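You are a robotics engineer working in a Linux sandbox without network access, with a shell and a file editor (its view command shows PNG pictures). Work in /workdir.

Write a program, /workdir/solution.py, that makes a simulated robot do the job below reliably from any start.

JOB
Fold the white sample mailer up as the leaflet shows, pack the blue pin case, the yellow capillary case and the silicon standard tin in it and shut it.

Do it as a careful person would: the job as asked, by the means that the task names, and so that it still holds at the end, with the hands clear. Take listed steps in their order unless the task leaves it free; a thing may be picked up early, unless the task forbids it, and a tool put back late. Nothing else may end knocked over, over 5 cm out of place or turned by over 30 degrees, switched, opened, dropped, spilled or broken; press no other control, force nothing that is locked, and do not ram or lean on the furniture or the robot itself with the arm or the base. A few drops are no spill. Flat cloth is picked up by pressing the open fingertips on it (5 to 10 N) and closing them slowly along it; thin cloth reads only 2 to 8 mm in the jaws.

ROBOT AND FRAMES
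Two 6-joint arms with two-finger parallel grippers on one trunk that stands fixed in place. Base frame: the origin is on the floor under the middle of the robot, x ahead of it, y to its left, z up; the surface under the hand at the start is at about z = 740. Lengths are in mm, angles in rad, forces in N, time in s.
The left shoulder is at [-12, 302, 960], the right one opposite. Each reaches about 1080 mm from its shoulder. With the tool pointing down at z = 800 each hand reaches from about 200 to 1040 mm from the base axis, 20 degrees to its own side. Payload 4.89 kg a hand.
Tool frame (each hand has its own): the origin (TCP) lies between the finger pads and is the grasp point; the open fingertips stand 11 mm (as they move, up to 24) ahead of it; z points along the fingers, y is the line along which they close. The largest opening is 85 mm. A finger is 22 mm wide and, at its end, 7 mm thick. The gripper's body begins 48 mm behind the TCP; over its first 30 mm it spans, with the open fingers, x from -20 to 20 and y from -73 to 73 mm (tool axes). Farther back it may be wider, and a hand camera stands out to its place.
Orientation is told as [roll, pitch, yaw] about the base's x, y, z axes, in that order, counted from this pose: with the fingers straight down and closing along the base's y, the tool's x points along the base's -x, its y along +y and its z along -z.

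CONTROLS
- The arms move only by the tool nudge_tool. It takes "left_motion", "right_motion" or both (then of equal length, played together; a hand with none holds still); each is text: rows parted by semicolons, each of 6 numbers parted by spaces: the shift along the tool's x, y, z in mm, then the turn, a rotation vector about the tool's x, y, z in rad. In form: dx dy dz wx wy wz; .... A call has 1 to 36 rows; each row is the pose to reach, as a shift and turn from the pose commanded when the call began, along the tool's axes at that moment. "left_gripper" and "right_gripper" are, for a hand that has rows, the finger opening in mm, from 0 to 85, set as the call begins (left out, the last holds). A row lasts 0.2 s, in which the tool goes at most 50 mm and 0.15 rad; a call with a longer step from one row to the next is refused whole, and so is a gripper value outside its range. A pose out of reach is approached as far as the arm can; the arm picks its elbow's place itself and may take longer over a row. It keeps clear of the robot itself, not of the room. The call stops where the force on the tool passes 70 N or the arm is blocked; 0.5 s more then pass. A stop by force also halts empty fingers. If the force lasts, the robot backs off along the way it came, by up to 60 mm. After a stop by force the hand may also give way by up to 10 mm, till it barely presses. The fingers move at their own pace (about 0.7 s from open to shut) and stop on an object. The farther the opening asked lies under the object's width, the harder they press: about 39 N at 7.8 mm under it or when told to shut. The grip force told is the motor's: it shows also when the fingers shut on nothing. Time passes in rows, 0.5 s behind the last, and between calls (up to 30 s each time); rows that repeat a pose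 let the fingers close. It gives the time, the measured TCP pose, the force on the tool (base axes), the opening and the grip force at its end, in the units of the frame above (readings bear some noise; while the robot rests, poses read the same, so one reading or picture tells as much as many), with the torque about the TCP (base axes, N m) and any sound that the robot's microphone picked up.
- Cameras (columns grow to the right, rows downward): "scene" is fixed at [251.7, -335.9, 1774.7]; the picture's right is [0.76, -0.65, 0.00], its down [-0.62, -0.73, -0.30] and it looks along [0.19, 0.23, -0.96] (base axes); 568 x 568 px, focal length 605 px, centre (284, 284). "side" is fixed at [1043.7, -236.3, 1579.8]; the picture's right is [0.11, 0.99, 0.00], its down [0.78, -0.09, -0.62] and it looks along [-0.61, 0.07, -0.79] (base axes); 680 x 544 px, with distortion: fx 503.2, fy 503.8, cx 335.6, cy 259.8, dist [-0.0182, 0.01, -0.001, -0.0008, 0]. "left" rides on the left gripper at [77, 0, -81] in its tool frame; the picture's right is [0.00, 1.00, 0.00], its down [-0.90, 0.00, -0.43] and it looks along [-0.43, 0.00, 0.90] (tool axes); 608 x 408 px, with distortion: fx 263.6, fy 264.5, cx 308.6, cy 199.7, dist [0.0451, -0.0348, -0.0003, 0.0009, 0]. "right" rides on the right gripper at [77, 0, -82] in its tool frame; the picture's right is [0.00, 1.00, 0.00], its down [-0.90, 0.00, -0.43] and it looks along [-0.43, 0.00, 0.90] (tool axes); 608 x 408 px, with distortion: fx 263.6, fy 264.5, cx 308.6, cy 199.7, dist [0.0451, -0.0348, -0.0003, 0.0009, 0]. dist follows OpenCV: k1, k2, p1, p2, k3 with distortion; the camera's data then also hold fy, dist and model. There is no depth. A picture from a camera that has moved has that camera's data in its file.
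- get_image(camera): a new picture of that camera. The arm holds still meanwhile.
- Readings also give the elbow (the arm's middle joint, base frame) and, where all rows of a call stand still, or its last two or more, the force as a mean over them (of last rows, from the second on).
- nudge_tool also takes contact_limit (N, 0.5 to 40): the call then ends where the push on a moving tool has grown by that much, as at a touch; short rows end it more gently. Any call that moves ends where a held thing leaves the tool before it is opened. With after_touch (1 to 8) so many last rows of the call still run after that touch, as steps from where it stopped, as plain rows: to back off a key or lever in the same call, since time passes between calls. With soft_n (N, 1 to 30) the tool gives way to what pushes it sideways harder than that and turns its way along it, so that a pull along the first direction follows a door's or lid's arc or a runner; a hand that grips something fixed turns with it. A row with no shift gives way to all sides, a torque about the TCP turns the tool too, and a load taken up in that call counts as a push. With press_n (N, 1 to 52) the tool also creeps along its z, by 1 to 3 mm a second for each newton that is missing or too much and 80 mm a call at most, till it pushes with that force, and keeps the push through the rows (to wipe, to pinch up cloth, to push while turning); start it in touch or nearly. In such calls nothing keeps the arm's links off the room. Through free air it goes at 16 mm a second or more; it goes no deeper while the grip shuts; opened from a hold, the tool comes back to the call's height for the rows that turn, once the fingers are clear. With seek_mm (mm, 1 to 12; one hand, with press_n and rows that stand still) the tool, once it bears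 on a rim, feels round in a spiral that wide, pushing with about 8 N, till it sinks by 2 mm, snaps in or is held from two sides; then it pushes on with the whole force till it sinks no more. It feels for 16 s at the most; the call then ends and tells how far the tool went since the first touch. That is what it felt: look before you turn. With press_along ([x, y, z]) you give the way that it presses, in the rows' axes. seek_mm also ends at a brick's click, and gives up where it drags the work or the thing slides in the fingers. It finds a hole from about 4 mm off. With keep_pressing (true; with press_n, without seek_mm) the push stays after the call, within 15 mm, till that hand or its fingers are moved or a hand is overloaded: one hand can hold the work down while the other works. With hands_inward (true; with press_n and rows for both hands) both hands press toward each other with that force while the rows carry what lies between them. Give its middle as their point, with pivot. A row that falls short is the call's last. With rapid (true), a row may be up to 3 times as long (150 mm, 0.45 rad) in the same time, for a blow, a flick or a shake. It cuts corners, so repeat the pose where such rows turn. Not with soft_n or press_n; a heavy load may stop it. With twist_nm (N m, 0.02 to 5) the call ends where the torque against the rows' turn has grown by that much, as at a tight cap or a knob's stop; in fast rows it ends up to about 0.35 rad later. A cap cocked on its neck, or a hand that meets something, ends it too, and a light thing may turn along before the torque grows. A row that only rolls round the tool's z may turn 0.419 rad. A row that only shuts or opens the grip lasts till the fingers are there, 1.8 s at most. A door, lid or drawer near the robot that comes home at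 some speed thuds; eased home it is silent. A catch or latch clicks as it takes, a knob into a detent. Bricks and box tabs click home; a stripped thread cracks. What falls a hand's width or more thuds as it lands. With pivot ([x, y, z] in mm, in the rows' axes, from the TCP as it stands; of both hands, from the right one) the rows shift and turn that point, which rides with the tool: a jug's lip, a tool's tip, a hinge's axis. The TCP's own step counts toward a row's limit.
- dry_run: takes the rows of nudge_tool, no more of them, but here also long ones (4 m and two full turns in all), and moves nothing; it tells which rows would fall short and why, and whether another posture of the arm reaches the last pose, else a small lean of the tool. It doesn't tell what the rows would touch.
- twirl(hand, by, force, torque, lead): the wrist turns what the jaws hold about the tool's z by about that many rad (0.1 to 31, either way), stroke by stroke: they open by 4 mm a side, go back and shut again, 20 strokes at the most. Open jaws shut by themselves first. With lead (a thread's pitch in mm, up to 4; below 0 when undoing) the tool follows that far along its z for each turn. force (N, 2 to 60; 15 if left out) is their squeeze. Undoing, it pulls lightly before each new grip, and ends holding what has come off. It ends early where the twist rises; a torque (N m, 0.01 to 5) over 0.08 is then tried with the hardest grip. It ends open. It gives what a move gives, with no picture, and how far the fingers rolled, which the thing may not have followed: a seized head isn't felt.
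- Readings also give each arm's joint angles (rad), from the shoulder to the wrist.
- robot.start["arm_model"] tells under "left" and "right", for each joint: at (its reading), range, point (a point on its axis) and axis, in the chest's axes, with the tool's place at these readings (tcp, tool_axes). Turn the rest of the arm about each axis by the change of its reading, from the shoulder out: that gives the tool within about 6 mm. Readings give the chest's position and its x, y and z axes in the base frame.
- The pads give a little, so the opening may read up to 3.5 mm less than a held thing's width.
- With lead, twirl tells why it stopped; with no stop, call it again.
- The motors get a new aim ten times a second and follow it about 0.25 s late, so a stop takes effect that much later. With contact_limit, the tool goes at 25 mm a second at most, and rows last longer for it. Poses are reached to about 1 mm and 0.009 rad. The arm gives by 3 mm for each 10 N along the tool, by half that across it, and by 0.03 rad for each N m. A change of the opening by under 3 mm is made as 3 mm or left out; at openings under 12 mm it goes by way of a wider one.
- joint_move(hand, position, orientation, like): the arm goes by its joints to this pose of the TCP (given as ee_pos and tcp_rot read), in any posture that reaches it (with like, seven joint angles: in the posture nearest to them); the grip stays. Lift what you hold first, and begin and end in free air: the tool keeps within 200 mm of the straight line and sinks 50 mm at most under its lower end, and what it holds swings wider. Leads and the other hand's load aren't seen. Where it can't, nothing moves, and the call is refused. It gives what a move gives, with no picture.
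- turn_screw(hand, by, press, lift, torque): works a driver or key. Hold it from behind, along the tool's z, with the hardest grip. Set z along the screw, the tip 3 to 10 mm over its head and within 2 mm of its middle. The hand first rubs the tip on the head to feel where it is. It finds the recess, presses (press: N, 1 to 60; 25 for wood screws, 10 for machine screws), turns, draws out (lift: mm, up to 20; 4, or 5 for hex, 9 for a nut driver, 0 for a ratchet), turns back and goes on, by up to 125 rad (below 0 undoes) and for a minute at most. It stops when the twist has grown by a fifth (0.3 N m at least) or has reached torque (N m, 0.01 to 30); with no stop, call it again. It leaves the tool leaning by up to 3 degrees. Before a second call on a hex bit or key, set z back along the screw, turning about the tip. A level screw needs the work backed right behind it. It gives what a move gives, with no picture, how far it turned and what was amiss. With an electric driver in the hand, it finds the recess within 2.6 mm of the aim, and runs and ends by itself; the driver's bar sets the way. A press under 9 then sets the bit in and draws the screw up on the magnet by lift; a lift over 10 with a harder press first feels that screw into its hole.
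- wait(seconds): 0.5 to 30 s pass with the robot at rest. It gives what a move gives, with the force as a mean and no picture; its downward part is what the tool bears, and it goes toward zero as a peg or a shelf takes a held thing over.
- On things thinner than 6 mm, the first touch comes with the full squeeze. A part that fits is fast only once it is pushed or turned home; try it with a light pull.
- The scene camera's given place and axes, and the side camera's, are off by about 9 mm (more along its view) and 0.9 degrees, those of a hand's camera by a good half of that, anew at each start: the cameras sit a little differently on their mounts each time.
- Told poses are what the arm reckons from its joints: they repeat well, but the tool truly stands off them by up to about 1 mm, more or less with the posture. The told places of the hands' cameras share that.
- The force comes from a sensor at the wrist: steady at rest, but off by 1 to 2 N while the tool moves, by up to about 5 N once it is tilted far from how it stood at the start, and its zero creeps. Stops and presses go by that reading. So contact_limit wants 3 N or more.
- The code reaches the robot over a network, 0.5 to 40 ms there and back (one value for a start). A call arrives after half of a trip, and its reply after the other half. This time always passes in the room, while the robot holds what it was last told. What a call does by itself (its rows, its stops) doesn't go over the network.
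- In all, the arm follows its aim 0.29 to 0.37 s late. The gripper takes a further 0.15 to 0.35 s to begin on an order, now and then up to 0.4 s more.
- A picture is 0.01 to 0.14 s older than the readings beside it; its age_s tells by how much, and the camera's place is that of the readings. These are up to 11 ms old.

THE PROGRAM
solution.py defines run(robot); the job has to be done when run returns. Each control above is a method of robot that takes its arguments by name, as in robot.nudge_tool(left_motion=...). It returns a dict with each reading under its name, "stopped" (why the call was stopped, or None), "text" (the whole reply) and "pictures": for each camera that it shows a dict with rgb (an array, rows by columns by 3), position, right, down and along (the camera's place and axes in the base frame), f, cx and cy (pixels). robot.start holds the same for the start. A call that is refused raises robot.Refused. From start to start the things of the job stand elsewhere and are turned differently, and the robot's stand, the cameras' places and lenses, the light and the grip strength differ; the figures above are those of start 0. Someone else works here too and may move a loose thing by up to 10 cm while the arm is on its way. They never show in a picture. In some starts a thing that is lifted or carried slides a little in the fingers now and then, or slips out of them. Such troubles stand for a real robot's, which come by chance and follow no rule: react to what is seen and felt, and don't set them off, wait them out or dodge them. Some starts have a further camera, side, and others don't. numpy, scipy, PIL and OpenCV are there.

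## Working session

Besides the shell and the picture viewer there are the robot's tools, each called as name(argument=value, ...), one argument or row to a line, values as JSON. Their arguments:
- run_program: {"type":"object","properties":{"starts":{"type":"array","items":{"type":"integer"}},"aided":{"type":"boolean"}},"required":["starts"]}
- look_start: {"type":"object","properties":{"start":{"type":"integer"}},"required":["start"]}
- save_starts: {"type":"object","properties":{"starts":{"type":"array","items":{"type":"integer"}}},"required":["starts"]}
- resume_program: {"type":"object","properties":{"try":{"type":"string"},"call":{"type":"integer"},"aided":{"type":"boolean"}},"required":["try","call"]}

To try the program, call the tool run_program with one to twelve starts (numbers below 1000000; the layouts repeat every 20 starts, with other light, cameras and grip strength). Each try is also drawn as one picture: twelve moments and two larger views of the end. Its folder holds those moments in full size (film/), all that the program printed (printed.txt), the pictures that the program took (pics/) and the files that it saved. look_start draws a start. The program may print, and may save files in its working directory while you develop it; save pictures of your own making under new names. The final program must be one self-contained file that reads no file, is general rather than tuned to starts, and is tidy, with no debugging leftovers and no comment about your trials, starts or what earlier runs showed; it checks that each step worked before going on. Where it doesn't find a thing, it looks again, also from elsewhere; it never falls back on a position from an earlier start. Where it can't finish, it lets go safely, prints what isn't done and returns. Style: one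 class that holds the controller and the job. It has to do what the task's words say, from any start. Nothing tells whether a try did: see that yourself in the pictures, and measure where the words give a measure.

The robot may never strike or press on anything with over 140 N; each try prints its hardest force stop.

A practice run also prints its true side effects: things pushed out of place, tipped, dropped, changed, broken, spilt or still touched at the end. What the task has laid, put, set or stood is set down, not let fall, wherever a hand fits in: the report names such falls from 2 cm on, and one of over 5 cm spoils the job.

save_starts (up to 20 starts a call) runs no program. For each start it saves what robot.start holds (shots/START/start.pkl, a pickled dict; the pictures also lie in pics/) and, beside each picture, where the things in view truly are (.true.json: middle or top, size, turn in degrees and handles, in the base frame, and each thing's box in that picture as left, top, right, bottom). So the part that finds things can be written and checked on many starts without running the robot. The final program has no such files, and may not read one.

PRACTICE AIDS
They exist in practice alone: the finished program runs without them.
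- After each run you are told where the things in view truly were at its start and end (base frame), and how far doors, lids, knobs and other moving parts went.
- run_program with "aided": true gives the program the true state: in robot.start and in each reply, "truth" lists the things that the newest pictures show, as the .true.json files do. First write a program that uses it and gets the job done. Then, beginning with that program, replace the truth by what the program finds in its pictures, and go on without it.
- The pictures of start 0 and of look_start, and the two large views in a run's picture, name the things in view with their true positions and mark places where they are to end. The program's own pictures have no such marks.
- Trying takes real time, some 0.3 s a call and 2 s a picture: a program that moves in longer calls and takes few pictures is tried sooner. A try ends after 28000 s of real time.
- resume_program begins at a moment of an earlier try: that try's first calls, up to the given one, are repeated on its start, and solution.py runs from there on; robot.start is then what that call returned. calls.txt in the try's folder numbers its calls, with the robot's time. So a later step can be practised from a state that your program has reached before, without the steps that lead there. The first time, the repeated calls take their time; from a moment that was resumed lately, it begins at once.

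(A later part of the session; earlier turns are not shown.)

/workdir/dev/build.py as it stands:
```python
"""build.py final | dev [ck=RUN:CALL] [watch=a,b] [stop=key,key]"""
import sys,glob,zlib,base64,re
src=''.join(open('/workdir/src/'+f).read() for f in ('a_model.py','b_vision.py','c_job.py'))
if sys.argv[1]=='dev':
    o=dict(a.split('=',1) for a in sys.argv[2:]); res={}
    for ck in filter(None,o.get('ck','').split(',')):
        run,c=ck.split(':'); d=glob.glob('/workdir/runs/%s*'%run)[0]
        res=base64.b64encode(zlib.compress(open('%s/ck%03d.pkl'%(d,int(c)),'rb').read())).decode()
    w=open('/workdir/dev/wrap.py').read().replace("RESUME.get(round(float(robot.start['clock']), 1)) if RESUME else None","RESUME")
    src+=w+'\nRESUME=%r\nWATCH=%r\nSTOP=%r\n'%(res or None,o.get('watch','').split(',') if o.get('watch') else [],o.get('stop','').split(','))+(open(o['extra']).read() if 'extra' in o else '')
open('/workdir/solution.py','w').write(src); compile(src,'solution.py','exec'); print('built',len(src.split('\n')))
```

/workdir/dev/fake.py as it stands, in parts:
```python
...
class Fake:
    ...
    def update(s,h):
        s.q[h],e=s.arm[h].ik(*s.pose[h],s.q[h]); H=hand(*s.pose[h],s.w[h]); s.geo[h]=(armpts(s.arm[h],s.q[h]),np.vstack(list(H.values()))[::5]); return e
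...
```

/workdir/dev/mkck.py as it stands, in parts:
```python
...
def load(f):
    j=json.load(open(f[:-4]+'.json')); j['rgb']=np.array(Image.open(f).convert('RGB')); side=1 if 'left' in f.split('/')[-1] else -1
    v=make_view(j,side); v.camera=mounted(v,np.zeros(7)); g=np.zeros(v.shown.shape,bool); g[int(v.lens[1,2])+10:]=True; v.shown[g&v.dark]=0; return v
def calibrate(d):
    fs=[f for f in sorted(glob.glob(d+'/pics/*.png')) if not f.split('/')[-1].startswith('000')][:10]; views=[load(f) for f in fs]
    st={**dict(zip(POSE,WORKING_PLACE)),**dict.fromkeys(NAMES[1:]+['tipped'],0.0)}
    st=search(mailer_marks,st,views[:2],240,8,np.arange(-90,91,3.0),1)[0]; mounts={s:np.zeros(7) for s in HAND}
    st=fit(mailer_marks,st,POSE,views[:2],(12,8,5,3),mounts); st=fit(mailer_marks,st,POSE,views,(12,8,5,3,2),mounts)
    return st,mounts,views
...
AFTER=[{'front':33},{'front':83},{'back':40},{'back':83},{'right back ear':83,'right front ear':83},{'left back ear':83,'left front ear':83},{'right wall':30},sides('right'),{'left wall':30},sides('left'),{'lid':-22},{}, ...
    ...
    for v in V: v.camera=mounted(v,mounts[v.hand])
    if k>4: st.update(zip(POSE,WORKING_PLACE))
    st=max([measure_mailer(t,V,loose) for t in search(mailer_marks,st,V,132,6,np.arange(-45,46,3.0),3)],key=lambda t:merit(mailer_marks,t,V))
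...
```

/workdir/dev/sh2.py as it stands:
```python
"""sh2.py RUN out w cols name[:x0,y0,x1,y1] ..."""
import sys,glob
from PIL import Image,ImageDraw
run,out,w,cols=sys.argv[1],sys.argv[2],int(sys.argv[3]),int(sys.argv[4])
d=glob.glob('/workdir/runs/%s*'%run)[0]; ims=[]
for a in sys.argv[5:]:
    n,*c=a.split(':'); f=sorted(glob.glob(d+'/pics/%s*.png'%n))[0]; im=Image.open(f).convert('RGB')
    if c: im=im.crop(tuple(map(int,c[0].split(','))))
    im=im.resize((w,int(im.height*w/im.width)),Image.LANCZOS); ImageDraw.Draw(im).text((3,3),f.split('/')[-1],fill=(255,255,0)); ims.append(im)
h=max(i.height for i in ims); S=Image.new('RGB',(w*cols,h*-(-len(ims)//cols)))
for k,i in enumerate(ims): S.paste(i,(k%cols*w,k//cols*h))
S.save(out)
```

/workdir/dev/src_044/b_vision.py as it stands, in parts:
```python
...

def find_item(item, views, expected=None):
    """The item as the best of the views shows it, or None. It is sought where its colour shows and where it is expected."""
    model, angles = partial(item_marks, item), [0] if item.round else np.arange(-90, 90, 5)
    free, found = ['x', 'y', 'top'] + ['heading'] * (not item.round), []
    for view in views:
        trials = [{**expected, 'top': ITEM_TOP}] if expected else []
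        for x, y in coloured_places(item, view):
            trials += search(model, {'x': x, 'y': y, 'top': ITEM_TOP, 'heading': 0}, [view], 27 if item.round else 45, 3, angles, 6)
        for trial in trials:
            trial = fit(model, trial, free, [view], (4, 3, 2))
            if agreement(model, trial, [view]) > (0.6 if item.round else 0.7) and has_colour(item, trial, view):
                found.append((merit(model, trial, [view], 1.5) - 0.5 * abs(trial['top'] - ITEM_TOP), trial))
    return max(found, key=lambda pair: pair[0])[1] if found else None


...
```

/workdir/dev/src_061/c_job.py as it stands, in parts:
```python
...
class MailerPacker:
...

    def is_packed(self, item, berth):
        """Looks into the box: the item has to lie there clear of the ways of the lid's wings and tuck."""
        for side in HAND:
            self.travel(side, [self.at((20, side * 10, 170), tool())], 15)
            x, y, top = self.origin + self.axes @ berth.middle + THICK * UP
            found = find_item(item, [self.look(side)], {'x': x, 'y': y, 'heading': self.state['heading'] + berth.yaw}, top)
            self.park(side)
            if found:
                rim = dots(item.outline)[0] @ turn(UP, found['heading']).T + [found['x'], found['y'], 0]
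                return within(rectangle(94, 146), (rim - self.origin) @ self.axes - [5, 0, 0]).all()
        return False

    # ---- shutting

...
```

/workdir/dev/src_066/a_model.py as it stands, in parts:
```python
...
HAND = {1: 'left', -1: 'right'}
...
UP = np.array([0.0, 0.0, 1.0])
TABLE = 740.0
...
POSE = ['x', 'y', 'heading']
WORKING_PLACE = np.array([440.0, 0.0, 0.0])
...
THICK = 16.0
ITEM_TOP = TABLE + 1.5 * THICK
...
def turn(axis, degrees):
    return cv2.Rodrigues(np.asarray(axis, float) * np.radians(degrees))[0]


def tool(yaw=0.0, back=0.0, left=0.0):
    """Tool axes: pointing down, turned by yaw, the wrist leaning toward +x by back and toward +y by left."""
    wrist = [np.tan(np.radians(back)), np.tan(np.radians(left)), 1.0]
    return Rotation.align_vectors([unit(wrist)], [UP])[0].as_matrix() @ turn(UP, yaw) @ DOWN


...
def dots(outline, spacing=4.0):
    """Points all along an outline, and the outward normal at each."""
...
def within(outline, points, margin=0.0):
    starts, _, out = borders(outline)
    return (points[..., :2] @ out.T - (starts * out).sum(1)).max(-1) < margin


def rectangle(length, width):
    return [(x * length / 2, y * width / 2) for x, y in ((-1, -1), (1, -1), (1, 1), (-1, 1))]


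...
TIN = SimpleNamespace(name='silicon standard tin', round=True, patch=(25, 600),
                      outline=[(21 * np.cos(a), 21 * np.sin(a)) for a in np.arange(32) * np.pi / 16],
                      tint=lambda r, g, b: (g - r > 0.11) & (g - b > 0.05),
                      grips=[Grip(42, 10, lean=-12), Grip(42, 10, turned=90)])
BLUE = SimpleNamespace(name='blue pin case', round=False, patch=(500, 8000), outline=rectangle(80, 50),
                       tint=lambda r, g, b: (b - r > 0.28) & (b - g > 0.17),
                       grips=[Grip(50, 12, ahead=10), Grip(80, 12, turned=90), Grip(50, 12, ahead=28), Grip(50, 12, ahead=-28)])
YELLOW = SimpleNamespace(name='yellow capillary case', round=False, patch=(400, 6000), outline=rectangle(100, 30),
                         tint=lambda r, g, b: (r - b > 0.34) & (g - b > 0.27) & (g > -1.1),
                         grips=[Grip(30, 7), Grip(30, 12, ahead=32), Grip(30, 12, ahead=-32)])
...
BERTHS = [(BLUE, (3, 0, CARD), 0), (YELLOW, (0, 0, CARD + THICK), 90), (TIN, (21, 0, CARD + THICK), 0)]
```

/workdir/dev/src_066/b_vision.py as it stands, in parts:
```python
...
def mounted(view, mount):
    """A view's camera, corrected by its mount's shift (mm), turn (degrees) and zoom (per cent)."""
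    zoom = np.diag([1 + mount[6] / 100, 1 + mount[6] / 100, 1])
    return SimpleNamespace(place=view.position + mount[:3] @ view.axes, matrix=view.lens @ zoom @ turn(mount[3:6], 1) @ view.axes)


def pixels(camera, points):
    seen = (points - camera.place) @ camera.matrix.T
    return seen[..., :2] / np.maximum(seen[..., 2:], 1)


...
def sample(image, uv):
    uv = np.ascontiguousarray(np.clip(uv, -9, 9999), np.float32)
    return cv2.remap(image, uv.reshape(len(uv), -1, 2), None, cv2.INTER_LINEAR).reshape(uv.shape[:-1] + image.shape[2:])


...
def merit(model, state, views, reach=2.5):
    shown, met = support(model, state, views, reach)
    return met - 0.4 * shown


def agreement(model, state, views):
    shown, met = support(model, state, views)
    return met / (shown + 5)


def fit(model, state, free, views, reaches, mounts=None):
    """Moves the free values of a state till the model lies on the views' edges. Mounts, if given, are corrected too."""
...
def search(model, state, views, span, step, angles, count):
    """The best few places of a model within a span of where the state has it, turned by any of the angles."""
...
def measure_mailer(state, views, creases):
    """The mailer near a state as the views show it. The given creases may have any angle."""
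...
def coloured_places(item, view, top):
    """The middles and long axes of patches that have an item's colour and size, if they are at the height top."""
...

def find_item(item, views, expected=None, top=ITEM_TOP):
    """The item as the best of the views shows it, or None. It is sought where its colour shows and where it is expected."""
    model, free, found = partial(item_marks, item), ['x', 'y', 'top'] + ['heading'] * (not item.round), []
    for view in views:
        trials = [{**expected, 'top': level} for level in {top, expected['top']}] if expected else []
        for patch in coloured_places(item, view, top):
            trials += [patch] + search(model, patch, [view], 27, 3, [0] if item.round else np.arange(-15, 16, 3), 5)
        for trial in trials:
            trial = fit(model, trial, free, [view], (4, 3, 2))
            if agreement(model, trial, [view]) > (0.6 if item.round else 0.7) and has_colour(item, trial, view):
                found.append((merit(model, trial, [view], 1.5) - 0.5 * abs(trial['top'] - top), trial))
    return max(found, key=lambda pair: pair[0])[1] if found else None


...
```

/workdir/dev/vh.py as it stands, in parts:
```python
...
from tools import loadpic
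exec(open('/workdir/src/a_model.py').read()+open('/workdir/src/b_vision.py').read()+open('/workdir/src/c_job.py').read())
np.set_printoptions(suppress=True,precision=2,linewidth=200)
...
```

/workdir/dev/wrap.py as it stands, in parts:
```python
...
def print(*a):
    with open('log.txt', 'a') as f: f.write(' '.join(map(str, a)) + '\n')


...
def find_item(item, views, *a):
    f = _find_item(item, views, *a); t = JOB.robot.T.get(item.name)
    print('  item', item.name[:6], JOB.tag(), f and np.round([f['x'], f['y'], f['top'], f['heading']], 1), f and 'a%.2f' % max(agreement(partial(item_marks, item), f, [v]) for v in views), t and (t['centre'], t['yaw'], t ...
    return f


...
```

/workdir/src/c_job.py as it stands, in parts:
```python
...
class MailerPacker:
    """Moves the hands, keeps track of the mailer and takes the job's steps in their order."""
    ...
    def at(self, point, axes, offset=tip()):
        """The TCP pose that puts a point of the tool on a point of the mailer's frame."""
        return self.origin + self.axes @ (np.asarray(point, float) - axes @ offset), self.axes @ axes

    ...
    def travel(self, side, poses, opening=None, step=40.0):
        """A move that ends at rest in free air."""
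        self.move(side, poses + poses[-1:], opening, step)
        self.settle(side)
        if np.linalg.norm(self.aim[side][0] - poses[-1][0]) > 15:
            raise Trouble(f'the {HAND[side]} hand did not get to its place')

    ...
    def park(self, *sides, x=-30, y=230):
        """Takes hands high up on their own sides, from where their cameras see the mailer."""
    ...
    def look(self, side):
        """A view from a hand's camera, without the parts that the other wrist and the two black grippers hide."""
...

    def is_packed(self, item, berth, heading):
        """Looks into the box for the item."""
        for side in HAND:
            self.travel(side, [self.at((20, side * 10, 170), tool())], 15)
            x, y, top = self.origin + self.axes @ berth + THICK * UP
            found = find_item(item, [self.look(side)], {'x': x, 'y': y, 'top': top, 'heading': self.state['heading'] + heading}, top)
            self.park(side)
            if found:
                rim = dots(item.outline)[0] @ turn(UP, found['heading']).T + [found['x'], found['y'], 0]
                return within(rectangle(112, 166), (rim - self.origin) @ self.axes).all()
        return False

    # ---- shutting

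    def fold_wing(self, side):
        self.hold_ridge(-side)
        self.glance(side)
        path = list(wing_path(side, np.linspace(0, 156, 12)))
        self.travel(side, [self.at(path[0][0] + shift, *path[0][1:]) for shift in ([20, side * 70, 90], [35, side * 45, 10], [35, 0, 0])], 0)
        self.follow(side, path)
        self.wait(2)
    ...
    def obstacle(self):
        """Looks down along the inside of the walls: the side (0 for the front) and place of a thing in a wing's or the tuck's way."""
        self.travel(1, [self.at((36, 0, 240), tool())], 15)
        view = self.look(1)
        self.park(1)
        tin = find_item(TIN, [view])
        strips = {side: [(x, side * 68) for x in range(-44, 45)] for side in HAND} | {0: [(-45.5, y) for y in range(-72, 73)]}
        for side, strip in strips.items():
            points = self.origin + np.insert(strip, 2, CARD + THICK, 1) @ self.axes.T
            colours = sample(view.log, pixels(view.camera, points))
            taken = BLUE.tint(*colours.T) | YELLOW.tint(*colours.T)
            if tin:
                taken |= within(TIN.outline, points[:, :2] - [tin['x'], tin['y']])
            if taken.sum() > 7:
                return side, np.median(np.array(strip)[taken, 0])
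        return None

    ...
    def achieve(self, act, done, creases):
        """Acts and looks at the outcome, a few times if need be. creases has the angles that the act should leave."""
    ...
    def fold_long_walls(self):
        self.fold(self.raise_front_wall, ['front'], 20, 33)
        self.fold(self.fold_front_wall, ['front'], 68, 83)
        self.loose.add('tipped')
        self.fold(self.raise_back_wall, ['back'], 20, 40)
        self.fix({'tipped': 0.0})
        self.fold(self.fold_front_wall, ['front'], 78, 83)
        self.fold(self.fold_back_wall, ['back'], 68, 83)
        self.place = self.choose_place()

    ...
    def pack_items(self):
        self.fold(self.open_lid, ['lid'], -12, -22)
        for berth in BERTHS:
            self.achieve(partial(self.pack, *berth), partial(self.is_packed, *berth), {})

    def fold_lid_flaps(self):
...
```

```bash
cd /workdir; cat > /tmp/m.py <<'E'
import sys,time; sys.argv=['x']; exec(open('/workdir/dev/mkck.py').read().split("if __name__")[0])
def one(d):
    st,mounts,views=calibrate(d); out=''
    for f in sorted(glob.glob(d+'/pics/*left.json'))[-9:]:
        j=json.load(open(f))
        if 1070<j['position'][2]<1100 and abs(j['position'][1])<80:
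            v=load(f[:-5]+'.png'); v.camera=mounted(v,mounts[1]); t=time.time()
            for top in (ITEM_TOP,774.5):
                r=find_item(TIN,[v],None,top); out+=' %s'%(r and [round(r[k]) for k in ('x','y','top')])
            out+=' patches %d t%.1f'%(len(list(coloured_places(TIN,v,774.5))),time.time()-t)
    return d[-3:]+out
from multiprocessing import Pool
with Pool(2) as p:
    for r in p.imap(one,sorted(glob.glob('/workdir/runs/066*'))): print(r,flush=True)
E
timeout 560 python3 /tmp/m.py; python3 dev/sh2.py 069 /tmp/a.png 450 2 407:200,40,420,220 427:200,40,420,220
```

```text
301 None None patches 1 t0.4
304 None [444, -14, 786] patches 1 t0.6
305
306 None None patches 1 t0.5
307 None None patches 1 t0.5
309 None None patches 1 t0.4
310 [444, 15, 767] None patches 1 t0.4
313 None None patches 1 t0.4
314 None None patches 1 t0.4
317 None None patches 1 t0.6
322 None None patches 1 t0.5
332 [465, 27, 760] None patches 1 t0.4
```

View /tmp/a.png

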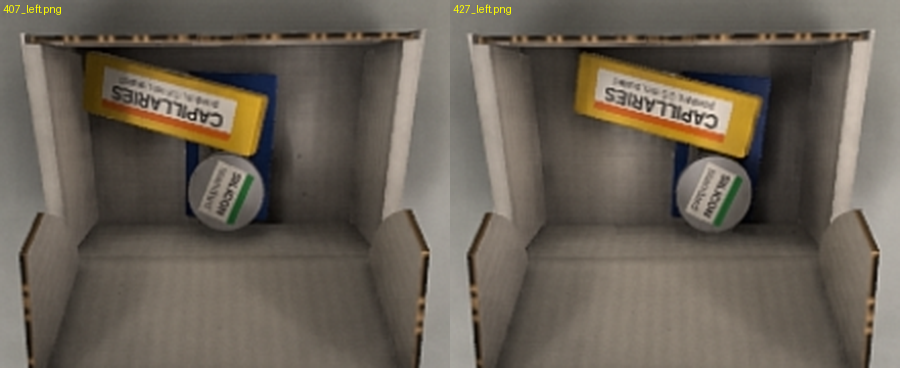

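```bash
cd /workdir; cat > /tmp/m.py <<'E'
import sys,time,re; sys.argv=['x']; exec(open('/workdir/dev/mkck.py').read().split("if __name__")[0])
def stats(item,s,v):
    grid=np.stack(np.meshgrid(np.arange(-49,50),np.arange(-25,26),[0]),-1).reshape(-1,3); top=grid[within(item.outline,grid,-1)]
    c=sample(v.log,pixels(v.camera,top@turn(UP,s['heading']).T+[s['x'],s['y'],s['top']])); t=item.tint(*c.T)
    return 'a%.2f t%.2f b%.2f z%.0f'%(agreement(partial(item_marks,item),s,[v]),t.mean() if item.round else t[~within(item.outline,top,-4)].mean(),np.percentile(c.mean(1),75),s['top'])
def one(d):
    st,mounts,views=calibrate(d); out=''; near=[]
    for f in sorted(glob.glob(d+'/pics/*left.json'))[20:]:
        j=json.load(open(f))
        if abs(j['position'][1])<100 and j['position'][0]<420 and abs(j['along'][1])<0.2 and j['along'][0]>0.3 and (1010<j['position'][2]<1020 or 1080<j['position'][2]<1090): near.append(f)
    for f,item,top in zip(near[-4:],(BLUE,YELLOW,TIN,TIN),(758.5,774.5,774.5,774.5)):
        v=load(f[:-5]+'.png'); v.camera=mounted(v,mounts[1]); model=partial(item_marks,item); T=[]
        for p in coloured_places(item,v,top):
            for t in [p]+search(model,p,[v],27,3,[0] if item.round else np.arange(-15,16,3),5): T.append(fit(model,t,['x','y','top']+['heading']*(not item.round),[v],(4,3,2)))
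        if T: out+=' | '+f.split('/')[-1][:3]+' '+stats(item,max(T,key=lambda t:merit(model,t,[v],1.5)),v)
    return d[-3:]+out
from multiprocessing import Pool
with Pool(2) as p:
    for r in p.imap(one,sorted(glob.glob('/workdir/runs/066*'))): print(r,flush=True)
E
timeout 570 python3 /tmp/m.py
```

```text
301 | 304 a0.92 t1.00 b0.10 z760 | 331 a0.92 t1.00 b0.10 z776 | 355 a0.52 t0.09 b-0.02 z765 | 408 a0.55 t0.08 b-0.23 z770
304 | 577 a0.93 t1.00 b0.12 z758 | 604 a0.89 t1.00 b0.12 z777 | 627 a0.84 t0.11 b0.10 z785 | 689 a0.79 t0.12 b-0.22 z786
305 | 304 a0.93 t1.00 b0.12 z758 | 331 a0.93 t1.00 b0.11 z776 | 355 a0.42 t0.11 b0.01 z775 | 409 a0.55 t0.14 b-0.33 z768
306 | 308 a0.93 t1.00 b0.14 z758 | 335 a0.92 t1.00 b0.12 z776 | 360 a0.47 t0.13 b-0.03 z766 | 412 a0.57 t0.15 b-0.24 z775
307 | 304 a0.93 t1.00 b0.10 z758 | 331 a0.90 t1.00 b0.07 z776 | 355 a0.85 t0.11 b0.11 z785 | 408 a0.50 t0.14 b-0.44 z772
309 | 305 a0.92 t1.00 b0.08 z756 | 332 a0.90 t1.00 b0.10 z778 | 356 a0.49 t0.04 b-0.04 z769 | 409 a0.59 t0.06 b-0.37 z772
310 | 305 a0.93 t1.00 b0.13 z757 | 332 a0.91 t1.00 b0.11 z776 | 356 a0.54 t0.07 b0.01 z767 | 410 a0.58 t0.07 b-0.25 z771
313 | 305 a0.92 t1.00 b0.10 z756 | 332 a0.90 t1.00 b0.09 z778 | 356 a0.83 t0.11 b0.10 z785 | 409 a0.51 t0.14 b-0.12 z771
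314 | 308 a0.94 t1.00 b0.09 z757 | 335 a0.93 t1.00 b0.05 z775 | 359 a0.53 t0.08 b-0.10 z769 | 412 a0.49 t0.08 b-0.32 z775
317 | 304 a0.93 t1.00 b0.11 z757 | 333 a0.91 t1.00 b0.09 z776 | 357 a0.84 t0.11 b0.12 z785 | 410 a0.53 t0.14 b-0.26 z766
322 | 331 a0.93 t1.00 b0.12 z760 | 359 a0.91 t1.00 b0.10 z776 | 387 a0.55 t0.07 b0.01 z769 | 439 a0.52 t0.04 b-0.17 z767
332 | 327 a0.93 t1.00 b0.07 z756 | 354 a0.91 t1.00 b0.04 z775 | 378 a0.54 t0.06 b-0.05 z767 | 431 a0.59 t0.08 b-0.22 z767
```

```bash
cd /workdir; python3 - <<'E'
s=open('/tmp/m.py').read()
s=s.replace("for f,item,top in zip(near[-4:],(BLUE,YELLOW,TIN,TIN),(758.5,774.5,774.5,774.5)):","for f,item,top in zip(near[-2:-1],(TIN,),(774.5,)):")
s=s.replace("        if T: out+=","""        V=[load(g[:-5]+'.png') for g in sorted(glob.glob(d+'/pics/*.json')) if 0<int(f.split('/')[-1][:3])-int(g.split('/')[-1][:3])<4]
        for w in V: w.camera=mounted(w,mounts[w.hand])
        for a in AFTER[:11]: st.update(a)
        st.update(zip(POSE,WORKING_PLACE)); st=measure_mailer(search(mailer_marks,st,V,60,3,np.arange(-12,13,3.0),1)[0],V,['lid'])
        x,y,_=np.array([st['x'],st['y'],0])+turn(UP,st['heading'])@[21,0,0]
        e=fit(model,dict(x=x,y=y,top=top,heading=0),['x','y','top'],[v],(4,3,2)); out+=' EXP '+stats(item,e,v)+' d(%.0f %.0f)'%(e['x']-x,e['y']-y)+' patch '+str([(round(p['x']-x),round(p['y']-y)) for p in coloured_places(item,v,top)])
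        if T: out+=""")
open('/tmp/m2.py','w').write(s)
E
timeout 570 python3 /tmp/m2.py;  python3 dev/sh2.py 066_start301 /tmp/a.png 450 2 355:220,60,400,220 408:220,60,400,220
```

```text
301 EXP a0.84 t0.12 b0.07 z784 d(-1 1) patch [(0, 8)] | 355 a0.52 t0.09 b-0.02 z765
304 EXP a0.84 t0.11 b0.10 z785 d(-2 1) patch [(3, 9)] | 627 a0.84 t0.11 b0.10 z785
305 EXP a0.85 t0.12 b0.07 z782 d(1 0) patch [(9, 8)] | 355 a0.42 t0.11 b0.01 z775
306 EXP a0.85 t0.12 b0.18 z783 d(-4 1) patch [(9, 1)] | 360 a0.47 t0.13 b-0.03 z766
307 EXP a0.85 t0.11 b0.11 z785 d(-1 1) patch [(12, 5)] | 355 a0.85 t0.11 b0.11 z785
309 EXP a0.84 t0.11 b0.05 z785 d(-0 2) patch [(-4, 2)] | 356 a0.49 t0.04 b-0.04 z769
310 EXP a0.84 t0.12 b0.09 z783 d(-1 1) patch [(-5, 0)] | 356 a0.54 t0.07 b0.01 z767
313 EXP a0.83 t0.11 b0.10 z785 d(0 1) patch [(9, -8)] | 356 a0.83 t0.11 b0.10 z785
314 EXP a0.84 t0.12 b0.02 z783 d(0 -1) patch [(-3, -5)] | 359 a0.53 t0.08 b-0.10 z769
317 EXP a0.84 t0.11 b0.12 z785 d(-2 0) patch [(11, -5), (389, -153)] | 357 a0.84 t0.11 b0.12 z785
322 EXP a0.85 t0.13 b0.07 z783 d(0 0) patch [(-1, -7)] | 387 a0.55 t0.07 b0.01 z769
332 EXP a0.84 t0.12 b0.02 z783 d(-1 2) patch [(-2, -6)] | 378 a0.54 t0.06 b-0.05 z767
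```

View /tmp/a.png

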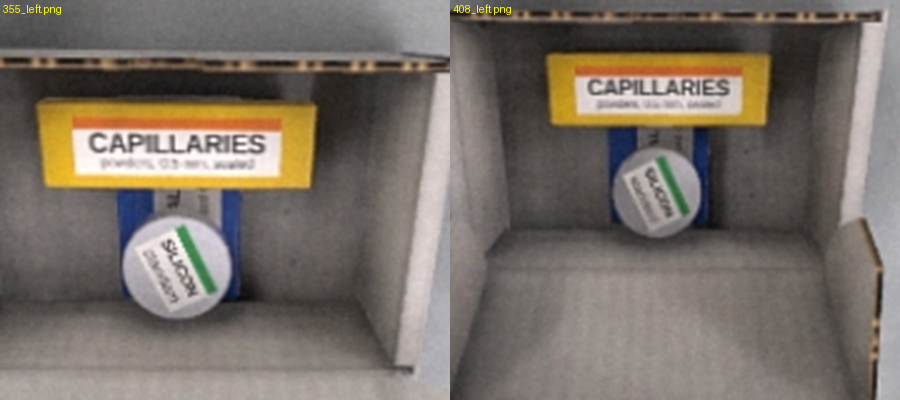

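```bash
cd /workdir; python3 - <<'E'
p='src/c_job.py'; s=open(p).read()
a=s.index("    def is_packed(self"); b=s.index("    # ---- shutting")
s=s[:a]+'''    def is_packed(self, item, berth):
        """Looks into the box for the item."""
        for side in HAND:
            self.travel(side, [self.at((20, side * 10, 170), tool())], 15)
            view = self.look(side)
            self.park(side)
            for patch in coloured_places(item, view, TABLE + berth[2] + THICK):
                rim = dots(item.outline)[0] @ turn(UP, patch['heading']).T + [patch['x'], patch['y'], 0]
                if within(rectangle(130, 180), (rim - self.origin) @ self.axes).all():
                    return True
        return False

'''+s[b:]
s=s.replace("""        for berth in BERTHS:
            self.achieve(partial(self.pack, *berth), partial(self.is_packed, *berth), {})
""","""        for item, berth, heading in BERTHS:
            self.achieve(partial(self.pack, item, berth, heading), partial(self.is_packed, item, berth), {})
""")
s=s.replace("        tin = find_item(TIN, [view])\n","        stripes = list(coloured_places(TIN, view, ITEM_TOP))\n")
s=s.replace("""            if tin:
                taken |= within(TIN.outline, points[:, :2] - [tin['x'], tin['y']])
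""","""            for stripe in stripes:
                taken |= within(TIN.outline, points[:, :2] - [stripe['x'], stripe['y']], 9)
""")
open(p,'w').write(s)
p='src/b_vision.py'; s=open(p).read()
s=s.replace("def find_item(item, views, expected=None, top=ITEM_TOP):","def find_item(item, views, expected=None):")
s=s.replace("for level in {top, expected['top']}]","for level in {ITEM_TOP, expected['top']}]").replace("for patch in coloured_places(item, view, top):","for patch in coloured_places(item, view, ITEM_TOP):").replace("abs(trial['top'] - top), trial","abs(trial['top'] - ITEM_TOP), trial")
open(p,'w').write(s)
E
cat > /tmp/m3.py <<'E'
import sys,time,re; sys.argv=['x']; exec(open('/workdir/dev/mkck.py').read().split("if __name__")[0]); exec(open('/workdir/src/c_job.py').read())
def one(d):
    st,mounts,views=calibrate(d); out=''; near=[]; high=[]
    for f in sorted(glob.glob(d+'/pics/*left.json'))[20:]:
        j=json.load(open(f))
        if abs(j['position'][1])<100 and j['position'][0]<430 and abs(j['along'][1])<0.2 and j['along'][0]>0.3:
            if 1010<j['position'][2]<1020: near.append(f)
            if 1080<j['position'][2]<1090: high.append(f)
    for a in AFTER[:11]: st.update(a)
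    def job(f,loose):
        v=load(f[:-5]+'.png'); v.camera=mounted(v,mounts[1])
        V=[load(g[:-5]+'.png') for g in sorted(glob.glob(d+'/pics/*.json')) if 0<int(f.split('/')[-1][:3])-int(g.split('/')[-1][:3])<5][-2:]
        for w in V: w.camera=mounted(w,mounts[w.hand])
        st.update(zip(POSE,WORKING_PLACE)); s=measure_mailer(search(mailer_marks,st,V,90,3,np.arange(-12,13,3.0),1)[0],V,loose)
        J=MailerPacker.__new__(MailerPacker); J.state=s; J.travel=J.park=lambda *a:None; J.look=lambda side:v; return J
    for f in near[-3:]:
        J=job(f,['lid']); out+=' '+''.join('BYT'[k] if J.is_packed(it,b) else '-' for k,(it,b,h) in enumerate(BERTHS))
    for a in AFTER[11:]: st.update(a)
    for f in high[-1:]: out+=' obstacle %s'%(job(f,['lid']).obstacle(),)
    return d[-3:]+out
from multiprocessing import Pool
with Pool(2) as p:
    for r in p.imap(one,sorted(glob.glob('/workdir/runs/066*'))): print(r,flush=True)
E
timeout 575 python3 /tmp/m3.py
```

```text
301 B-- BY- -YT obstacle None
304 B-- BY- -YT obstacle None
305 B-- BY- -YT obstacle (-1, np.float64(-29.5))
306 B-- BY- -YT obstacle None
307 B-- BY- -YT obstacle None
309 B-- BY- -YT obstacle None
310 B-- BY- -YT obstacle None
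313 B-- BY- -YT obstacle None
314 B-- BY- -YT obstacle None
317 B-- BY- -YT obstacle None
322 B-- BY- -YT obstacle None
332 B-- BY- -YT obstacle None
```

```bash
cd /workdir; sed -n '105,107p' runs/066_start304/calls.txt; sed -i "s/if k>4: st.update(zip(POSE,WORKING_PLACE))/if k>4: st.update(zip(POSE,WORKING_PLACE))/" dev/mkck.py; python3 dev/mkck.py 066_start304 106 135 fold_back_wall; python3 dev/build.py dev ck=066_start304:106 "stop=raise_side_wall 1"
```

```text
105 242.8 s nudge_tool
106 246.5 s nudge_tool
107 246.5 s get_image
{'x': 366, 'y': 15, 'heading': -5, 'front': 79, 'back': 40, 'lid': 0, 'tuck': 0, 'left back ear': 0, 'left front ear': 0, 'left wing': 0, 'left wall': 0, 'left ridge': 0, 'left liner': 0, 'right back ear': 0, 'right front ear': 0, 'right wing': 0, 'right wall': 0, 'right ridge': 0, 'right liner': 0, 'tipped': 0} 0.7601789429488783
built 1444
```

resume_program(
  try="066_start304",
  call=106,
  aided=true,
)

```text
start 304: the program ran to its end; ended at 557 s after 116 calls; force stops 0; side effects: none; picture: runs/070_start304/film.png
truly, at the start (base frame, mm): white sample mailer middle [388.0, 11.0, 741.0], turned -98.0 degrees; blue pin case middle [342.0, -365.0, 756.0], turned 118.0 degrees; white sample mailer inside top [392.0, 10.0, 743.0], turned -98.0 degrees; yellow capillary case middle [412.0, -327.0, 756.0], turned 118.0 degrees; silicon standard tin middle [465.0, 296.0, 756.0], turned -7.0 degrees; lint-free cloth middle [616.0, -598.0, 851.0], its own corners [[711.0, -662.0, 851.0], [681.0, -508.0, 852.0], [526.0, -536.0, 853.0], [557.0, -690.0, 851.0]], 100% lying open; white sample mailer left lid wing middle [570.0, 88.0, 741.0], turned to 0.0 degrees (shut 90.0, open 0.0); white sample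 mailer left back ear middle [487.0, 106.0, 741.0], turned to 0.0 degrees (shut 90.0, open 0.0); standards board middle [464.0, 286.0, 744.0], turned -7.0 degrees; white sample mailer left wall top middle [411.0, 169.0, 741.0], turned to -0.0 degrees (shut 90.0, open 0.0); white sample mailer left inner wall middle [416.0, 205.0, 741.0], turned to -0.0 degrees (shut 90.0, open 0.0); sponge middle [810.0, -600.0, 866.0]; white sample mailer left outer wall middle [406.0, 132.0, 741.0], turned to -0.0 degrees (shut 90.0, open 0.0); white sample mailer lid middle [556.0, -13.0, 741.0], turned to -0.0 degrees (shut 90.0, open 0.0); white sample mailer back wall middle [473.0, -1.0, 741.0], turned to -0.0 degrees (shut 90.0, open 0.0); white sample mailer tuck flap middle [635.0, -24.0, 741.0], turned to -0.0 degrees (shut 90.0, open 0.0)
truly, at the end (base frame, mm): white sample mailer middle [423.0, -10.0, 741.0], turned -90.0 degrees; blue pin case middle [341.0, -366.0, 756.0], turned 117.0 degrees; white sample mailer inside top [427.0, -10.0, 743.0], turned -90.0 degrees; yellow capillary case middle [413.0, -330.0, 756.0], turned 117.0 degrees; silicon standard tin middle [465.0, 296.0, 756.0], turned -7.0 degrees; white sample mailer left lid wing middle [478.0, 92.0, 859.0], turned to 0.0 degrees (shut 90.0, open 0.0); white sample mailer right lid wing middle [477.0, -112.0, 859.0], turned to 1.3 degrees (shut 90.0, open 0.0); white sample mailer tuck flap middle [480.0, -10.0, 940.0], turned to -0.0 degrees (shut 90.0, open 0.0); white sample mailer right wall top middle [422.0, -95.0, 810.0], turned to 87.9 degrees (shut 90.0, open 0.0); white sample mailer lid middle [478.0, -10.0, 859.0], turned to -0.0 degrees (shut 90.0, open 0.0); white sample mailer left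 front ear middle [393.0, 75.0, 775.0], turned to 89.6 degrees (shut 90.0, open 0.0); white sample mailer right outer wall middle [422.0, -99.0, 776.0], turned to 89.6 degrees (shut 90.0, open 0.0); white sample mailer right front ear middle [393.0, -95.0, 775.0], turned to 89.4 degrees (shut 90.0, open 0.0); white sample mailer left inner wall middle [424.0, 186.0, 742.0], turned to 0.4 degrees (shut 90.0, open 0.0); white sample mailer right inner wall middle [422.0, -91.0, 777.0], turned to 91.5 degrees (shut 90.0, open 0.0); white sample mailer left back ear middle [453.0, 77.0, 775.0], turned to 84.5 degrees (shut 90.0, open 0.0)
truly, parts that move: white sample mailer left lid wing turns from 90 (shut) to 0 (open) degrees: 0 at the start, 0 to 0 on the way, 0 at the end; white sample mailer left back ear turns from 90 (shut) to 0 (open) degrees: 0 at the start, -19.5 to 151.5 on the way, 84.5 at the end; white sample mailer left wall top turns from 90 (shut) to 0 (open) degrees: -0 at the start, -0.4 to 0.9 on the way, 0.2 at the end; white sample mailer left inner wall turns from 90 (shut) to 0 (open) degrees: -0 at the start, -0 to 0.7 on the way, 0.4 at the end; white sample mailer left outer wall turns from 90 (shut) to 0 (open) degrees: -0 at the start, -0 to 2.4 on the way, -0 at the end; white sample mailer lid turns from 90 (shut) to 0 (open) degrees: -0 at the start, -0 to 1.5 on the way, -0 at the end; white sample mailer back wall turns from 90 (shut) to 0 (open) degrees: -0 at the start, -0 to 144.9 on the way, 88.2 at the end; white sample mailer tuck flap turns from 90 (shut) to 0 (open) degrees: -0 at the start, -0.1 to -0 on the way, -0 at the end
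```

```bash
cd /workdir; d=$(ls -d runs/* | tail -1); cut -c1-130 $d/log.txt | head -50
```

```text
== fold_back_wall c106 t246
  gll c109 t252 a0.71 366(368) 16 -5 
     press_down l c111 F [-5.  3. 39.] tip [  0. 196.   2.] w64 
  glr c112 t256 a0.74 366(368) 14 -5 
     fold_back_wall r c113 F [ 6. -4. 14.] tip [ 19. -30.  37.] w0 
     > c117 stopped in row 3 (left hand): the held thing left the tool; the commanded pose is now the measured one
  OBS c121 t282 a0.68 367 15 -5 Fro=78 Bac=85 
  place [430. -10.   0.]
== slide c121 t282
  gll c123 t289 a0.50 364(368) 16 -6 
  OBS c131 t305 a0.59 421(427) -11 -0 Fro=81 Bac=78 rbEar=-12(-7) rfEar=2 
== fold_ears -1 c131 t305
  gll c133 t326 a0.60 422(427) -10 -1 
     press_down l c135 F [-9.  2. 38.] tip [-3. 74.  3.] w86 
  glr c136 t330 a0.66 421(427) -11 -0 
     fold_ears r c138 F [-2. -1.  1.] tip [ 30. -58.  18.] w0 
  glr c142 t350 a0.65 424(427) -11 -0 
     fold_ears r c144 F [ 1. -1.  0.] tip [-32. -58.  21.] w0 
  OBS c151 t370 a0.67 425(428) -11 -0 Fro=69 Bac=78 rbEar=83 rfEar=90 
== fold_ears 1 c151 t370
  glr c153 t381 a0.73 426(428) -11 -0 
     press_down r c155 F [-3. -2. 39.] tip [ -1. -74.   3.] w86 
  gll c156 t386 a0.61 424(427) -11 -1 
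     fold_ears l c158 F [-1. -1.  0.] tip [30. 58. 18.] w0 
  gll c162 t406 a0.64 425(427) -11 -1 
     fold_ears l c164 F [0. 0. 0.] tip [-31.  57.  21.] w0 
  OBS c171 t425 a0.71 424(426) -11 -1 Fro=71 Bac=76 lbEar=85 lfEar=90 rbEar=83 rfEar=90 
== raise_side_wall -1 c171 t425
  glr c174 t442 a0.81 424(426) -13(-11) -1 
  OBS c184 t468 a0.69 419(421) -10 -0 Fro=79 Bac=75 lbEar=84 lfEar=90 rbEar=83 rfEar=89 rWal=25 
== fold_side_wall -1 c184 t468
  gll c186 t488 a0.68 419(421) -9 -0 
     press_down l c190 F [-10.   4.  40.] tip [12. 84.  3.] w3 
  gll c195 t503 a0.69 422(424) -11 1 
     press_down l c199 F [-7.  5. 40.] tip [-11.  85.   3.] w3 
  glr c200 t512 a0.70 422 -11 0 
     > c212 stopped in row 6 (right hand): the held thing left the tool; the commanded pose is now the measured one
     > c214 heard: click
  OBS c222 t557 a0.71 421(423) -10 -0 Fro=88 Bac=89 lbEar=85 lfEar=90 rbEar=90 rfEar=91 rWal=90 
END c222 t557
```

```bash
cd /workdir; sed -i "s/self.fold(self.fold_front_wall, \['front'\], 78, 83)/self.fold(self.fold_front_wall, ['front'], 80, 83)/" src/c_job.py; python3 dev/build.py dev ck=066_start304:106 "stop=raise_side_wall 1"
```

```text
built 1444
```

resume_program(
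  try="066_start304",
  call=106,
  aided=true,
)

```text
start 304: the program ran to its end; ended at 574 s after 123 calls; force stops 0; side effects: none; picture: runs/071_start304/film.png
truly, at the start (base frame, mm): white sample mailer middle [388.0, 11.0, 741.0], turned -98.0 degrees; blue pin case middle [342.0, -365.0, 756.0], turned 118.0 degrees; white sample mailer inside top [392.0, 10.0, 743.0], turned -98.0 degrees; yellow capillary case middle [412.0, -327.0, 756.0], turned 118.0 degrees; silicon standard tin middle [465.0, 296.0, 756.0], turned -7.0 degrees; lint-free cloth middle [616.0, -598.0, 851.0], its own corners [[711.0, -662.0, 851.0], [681.0, -508.0, 852.0], [526.0, -536.0, 853.0], [557.0, -690.0, 851.0]], 100% lying open; white sample mailer left lid wing middle [570.0, 88.0, 741.0], turned to 0.0 degrees (shut 90.0, open 0.0); white sample mailer left back ear middle [487.0, 106.0, 741.0], turned to 0.0 degrees (shut 90.0, open 0.0); standards board middle [464.0, 286.0, 744.0], turned -7.0 degrees; white sample mailer left wall top middle [411.0, 169.0, 741.0], turned to -0.0 degrees (shut 90.0, open 0.0); white sample mailer left inner wall middle [416.0, 205.0, 741.0], turned to -0.0 degrees (shut 90.0, open 0.0); sponge middle [810.0, -600.0, 866.0]; white sample mailer left outer wall middle [406.0, 132.0, 741.0], turned to -0.0 degrees (shut 90.0, open 0.0); white sample mailer lid middle [556.0, -13.0, 741.0], turned to -0.0 degrees (shut 90.0, open 0.0); white sample mailer back wall middle [473.0, -1.0, 741.0], turned to -0.0 degrees (shut 90.0, open 0.0); white sample mailer tuck flap middle [635.0, -24.0, 741.0], turned to -0.0 degrees (shut 90.0, open 0.0)
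truly, at the end (base frame, mm): white sample mailer middle [423.0, -11.0, 741.0], turned -87.0 degrees; blue pin case middle [342.0, -365.0, 756.0], turned 117.0 degrees; white sample mailer inside top [427.0, -10.0, 743.0], turned -87.0 degrees; yellow capillary case middle [413.0, -328.0, 756.0], turned 117.0 degrees; silicon standard tin middle [465.0, 296.0, 756.0], turned -7.0 degrees; white sample mailer left lid wing middle [473.0, 94.0, 859.0], turned to 0.1 degrees (shut 90.0, open 0.0); white sample mailer right lid wing middle [484.0, -109.0, 859.0], turned to 1.3 degrees (shut 90.0, open 0.0); white sample mailer tuck flap middle [482.0, -7.0, 940.0], turned to -0.0 degrees (shut 90.0, open 0.0); white sample mailer right wall top middle [428.0, -96.0, 809.0], turned to 93.2 degrees (shut 90.0, open 0.0); white sample mailer lid middle [479.0, -8.0, 859.0], turned to 0.0 degrees (shut 90.0, open 0.0); white sample mailer right front ear middle [398.0, -97.0, 775.0], turned to 89.4 degrees (shut 90.0, open 0.0); white sample mailer right outer wall middle [428.0, -99.0, 776.0], turned to 89.6 degrees (shut 90.0, open 0.0); white sample mailer left inner wall middle [413.0, 185.0, 742.0], turned to 0.4 degrees (shut 90.0, open 0.0); white sample mailer left front ear middle [389.0, 73.0, 775.0], turned to 90.3 degrees (shut 90.0, open 0.0); white sample mailer right inner wall middle [428.0, -92.0, 776.0], turned to 86.2 degrees (shut 90.0, open 0.0); white sample mailer left back ear middle [449.0, 78.0, 775.0], turned to 84.4 degrees (shut 90.0, open 0.0)
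truly, parts that move: white sample mailer left lid wing turns from 90 (shut) to 0 (open) degrees: 0 at the start, 0 to 0.1 on the way, 0.1 at the end; white sample mailer left back ear turns from 90 (shut) to 0 (open) degrees: 0 at the start, -19.6 to 151.2 on the way, 84.4 at the end; white sample mailer left wall top turns from 90 (shut) to 0 (open) degrees: -0 at the start, -0.5 to 0.8 on the way, 0.1 at the end; white sample mailer left inner wall turns from 90 (shut) to 0 (open) degrees: -0 at the start, -0 to 0.7 on the way, 0.4 at the end; white sample mailer left outer wall turns from 90 (shut) to 0 (open) degrees: -0 at the start, -0 to 0.6 on the way, 0 at the end; white sample mailer lid turns from 90 (shut) to 0 (open) degrees: -0 at the start, -0 to 1.2 on the way, 0 at the end; white sample mailer back wall turns from 90 (shut) to 0 (open) degrees: -0 at the start, -0 to 144.9 on the way, 88.1 at the end; white sample mailer tuck flap turns from 90 (shut) to 0 (open) degrees: -0 at the start, -0.1 to -0 on the way, -0 at the end
```

```bash
cd /workdir; d=$(ls -d runs/* | tail -1); cut -c1-130 $d/log.txt | grep -v -E "^  gl|press_down" | head -50
```

```text
== fold_front_wall c106 t246
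  OBS c122 t283 a0.77 365(367) 15 -5 Fro=84 Bac=40 
== fold_back_wall c122 t283
     fold_back_wall r c129 F [ 7. -4. 14.] tip [ 19. -31.  37.] w0 
     > c133 stopped in row 3 (left hand): the held thing left the tool; the commanded pose is now the measured one
  OBS c137 t324 a0.68 365(367) 15 -5 Fro=84 Bac=85 
  place [430. -10.   0.]
== slide c137 t324
  OBS c147 t348 a0.73 424(427) -11 -0 Fro=84 Bac=79 rbEar=-8 rfEar=0 
== fold_ears -1 c147 t348
     fold_ears r c154 F [-1. -1.  1.] tip [ 30. -58.  18.] w0 
     fold_ears r c160 F [ 1. -1.  0.] tip [-32. -57.  21.] w0 
  OBS c167 t404 a0.69 425(427) -11 -0 Fro=73 Bac=76 rbEar=84 rfEar=92 
== fold_ears 1 c167 t404
     fold_ears l c174 F [-1. -0.  0.] tip [30. 58. 18.] w0 
     fold_ears l c180 F [ 2. -1.  0.] tip [-31.  58.  21.] w0 
  OBS c187 t457 a0.70 421(424) -11 -1 Fro=80 Bac=74 lbEar=84 lfEar=91 rbEar=83 rfEar=91 
== raise_side_wall -1 c187 t457
  OBS c200 t501 a0.70 415(418) -9 0 Fro=84 Bac=74 lbEar=84 lfEar=90 rbEar=84 rfEar=91 rWal=31 
== fold_side_wall -1 c200 t501
     > c219 stopped in row 7 (right hand): the held thing left the tool; the commanded pose is now the measured one
     > c221 heard: click
  OBS c229 t574 a0.71 422 -10 3 Fro=88 Bac=88 lbEar=86 lfEar=91 rbEar=87 rfEar=87 rWal=90 
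END c229 t574
```

```bash
cd /workdir; cp -r src dev/src_072; python3 dev/build.py final; awk 'length>140' solution.py | wc -l
```

```text
built 1309
4
```

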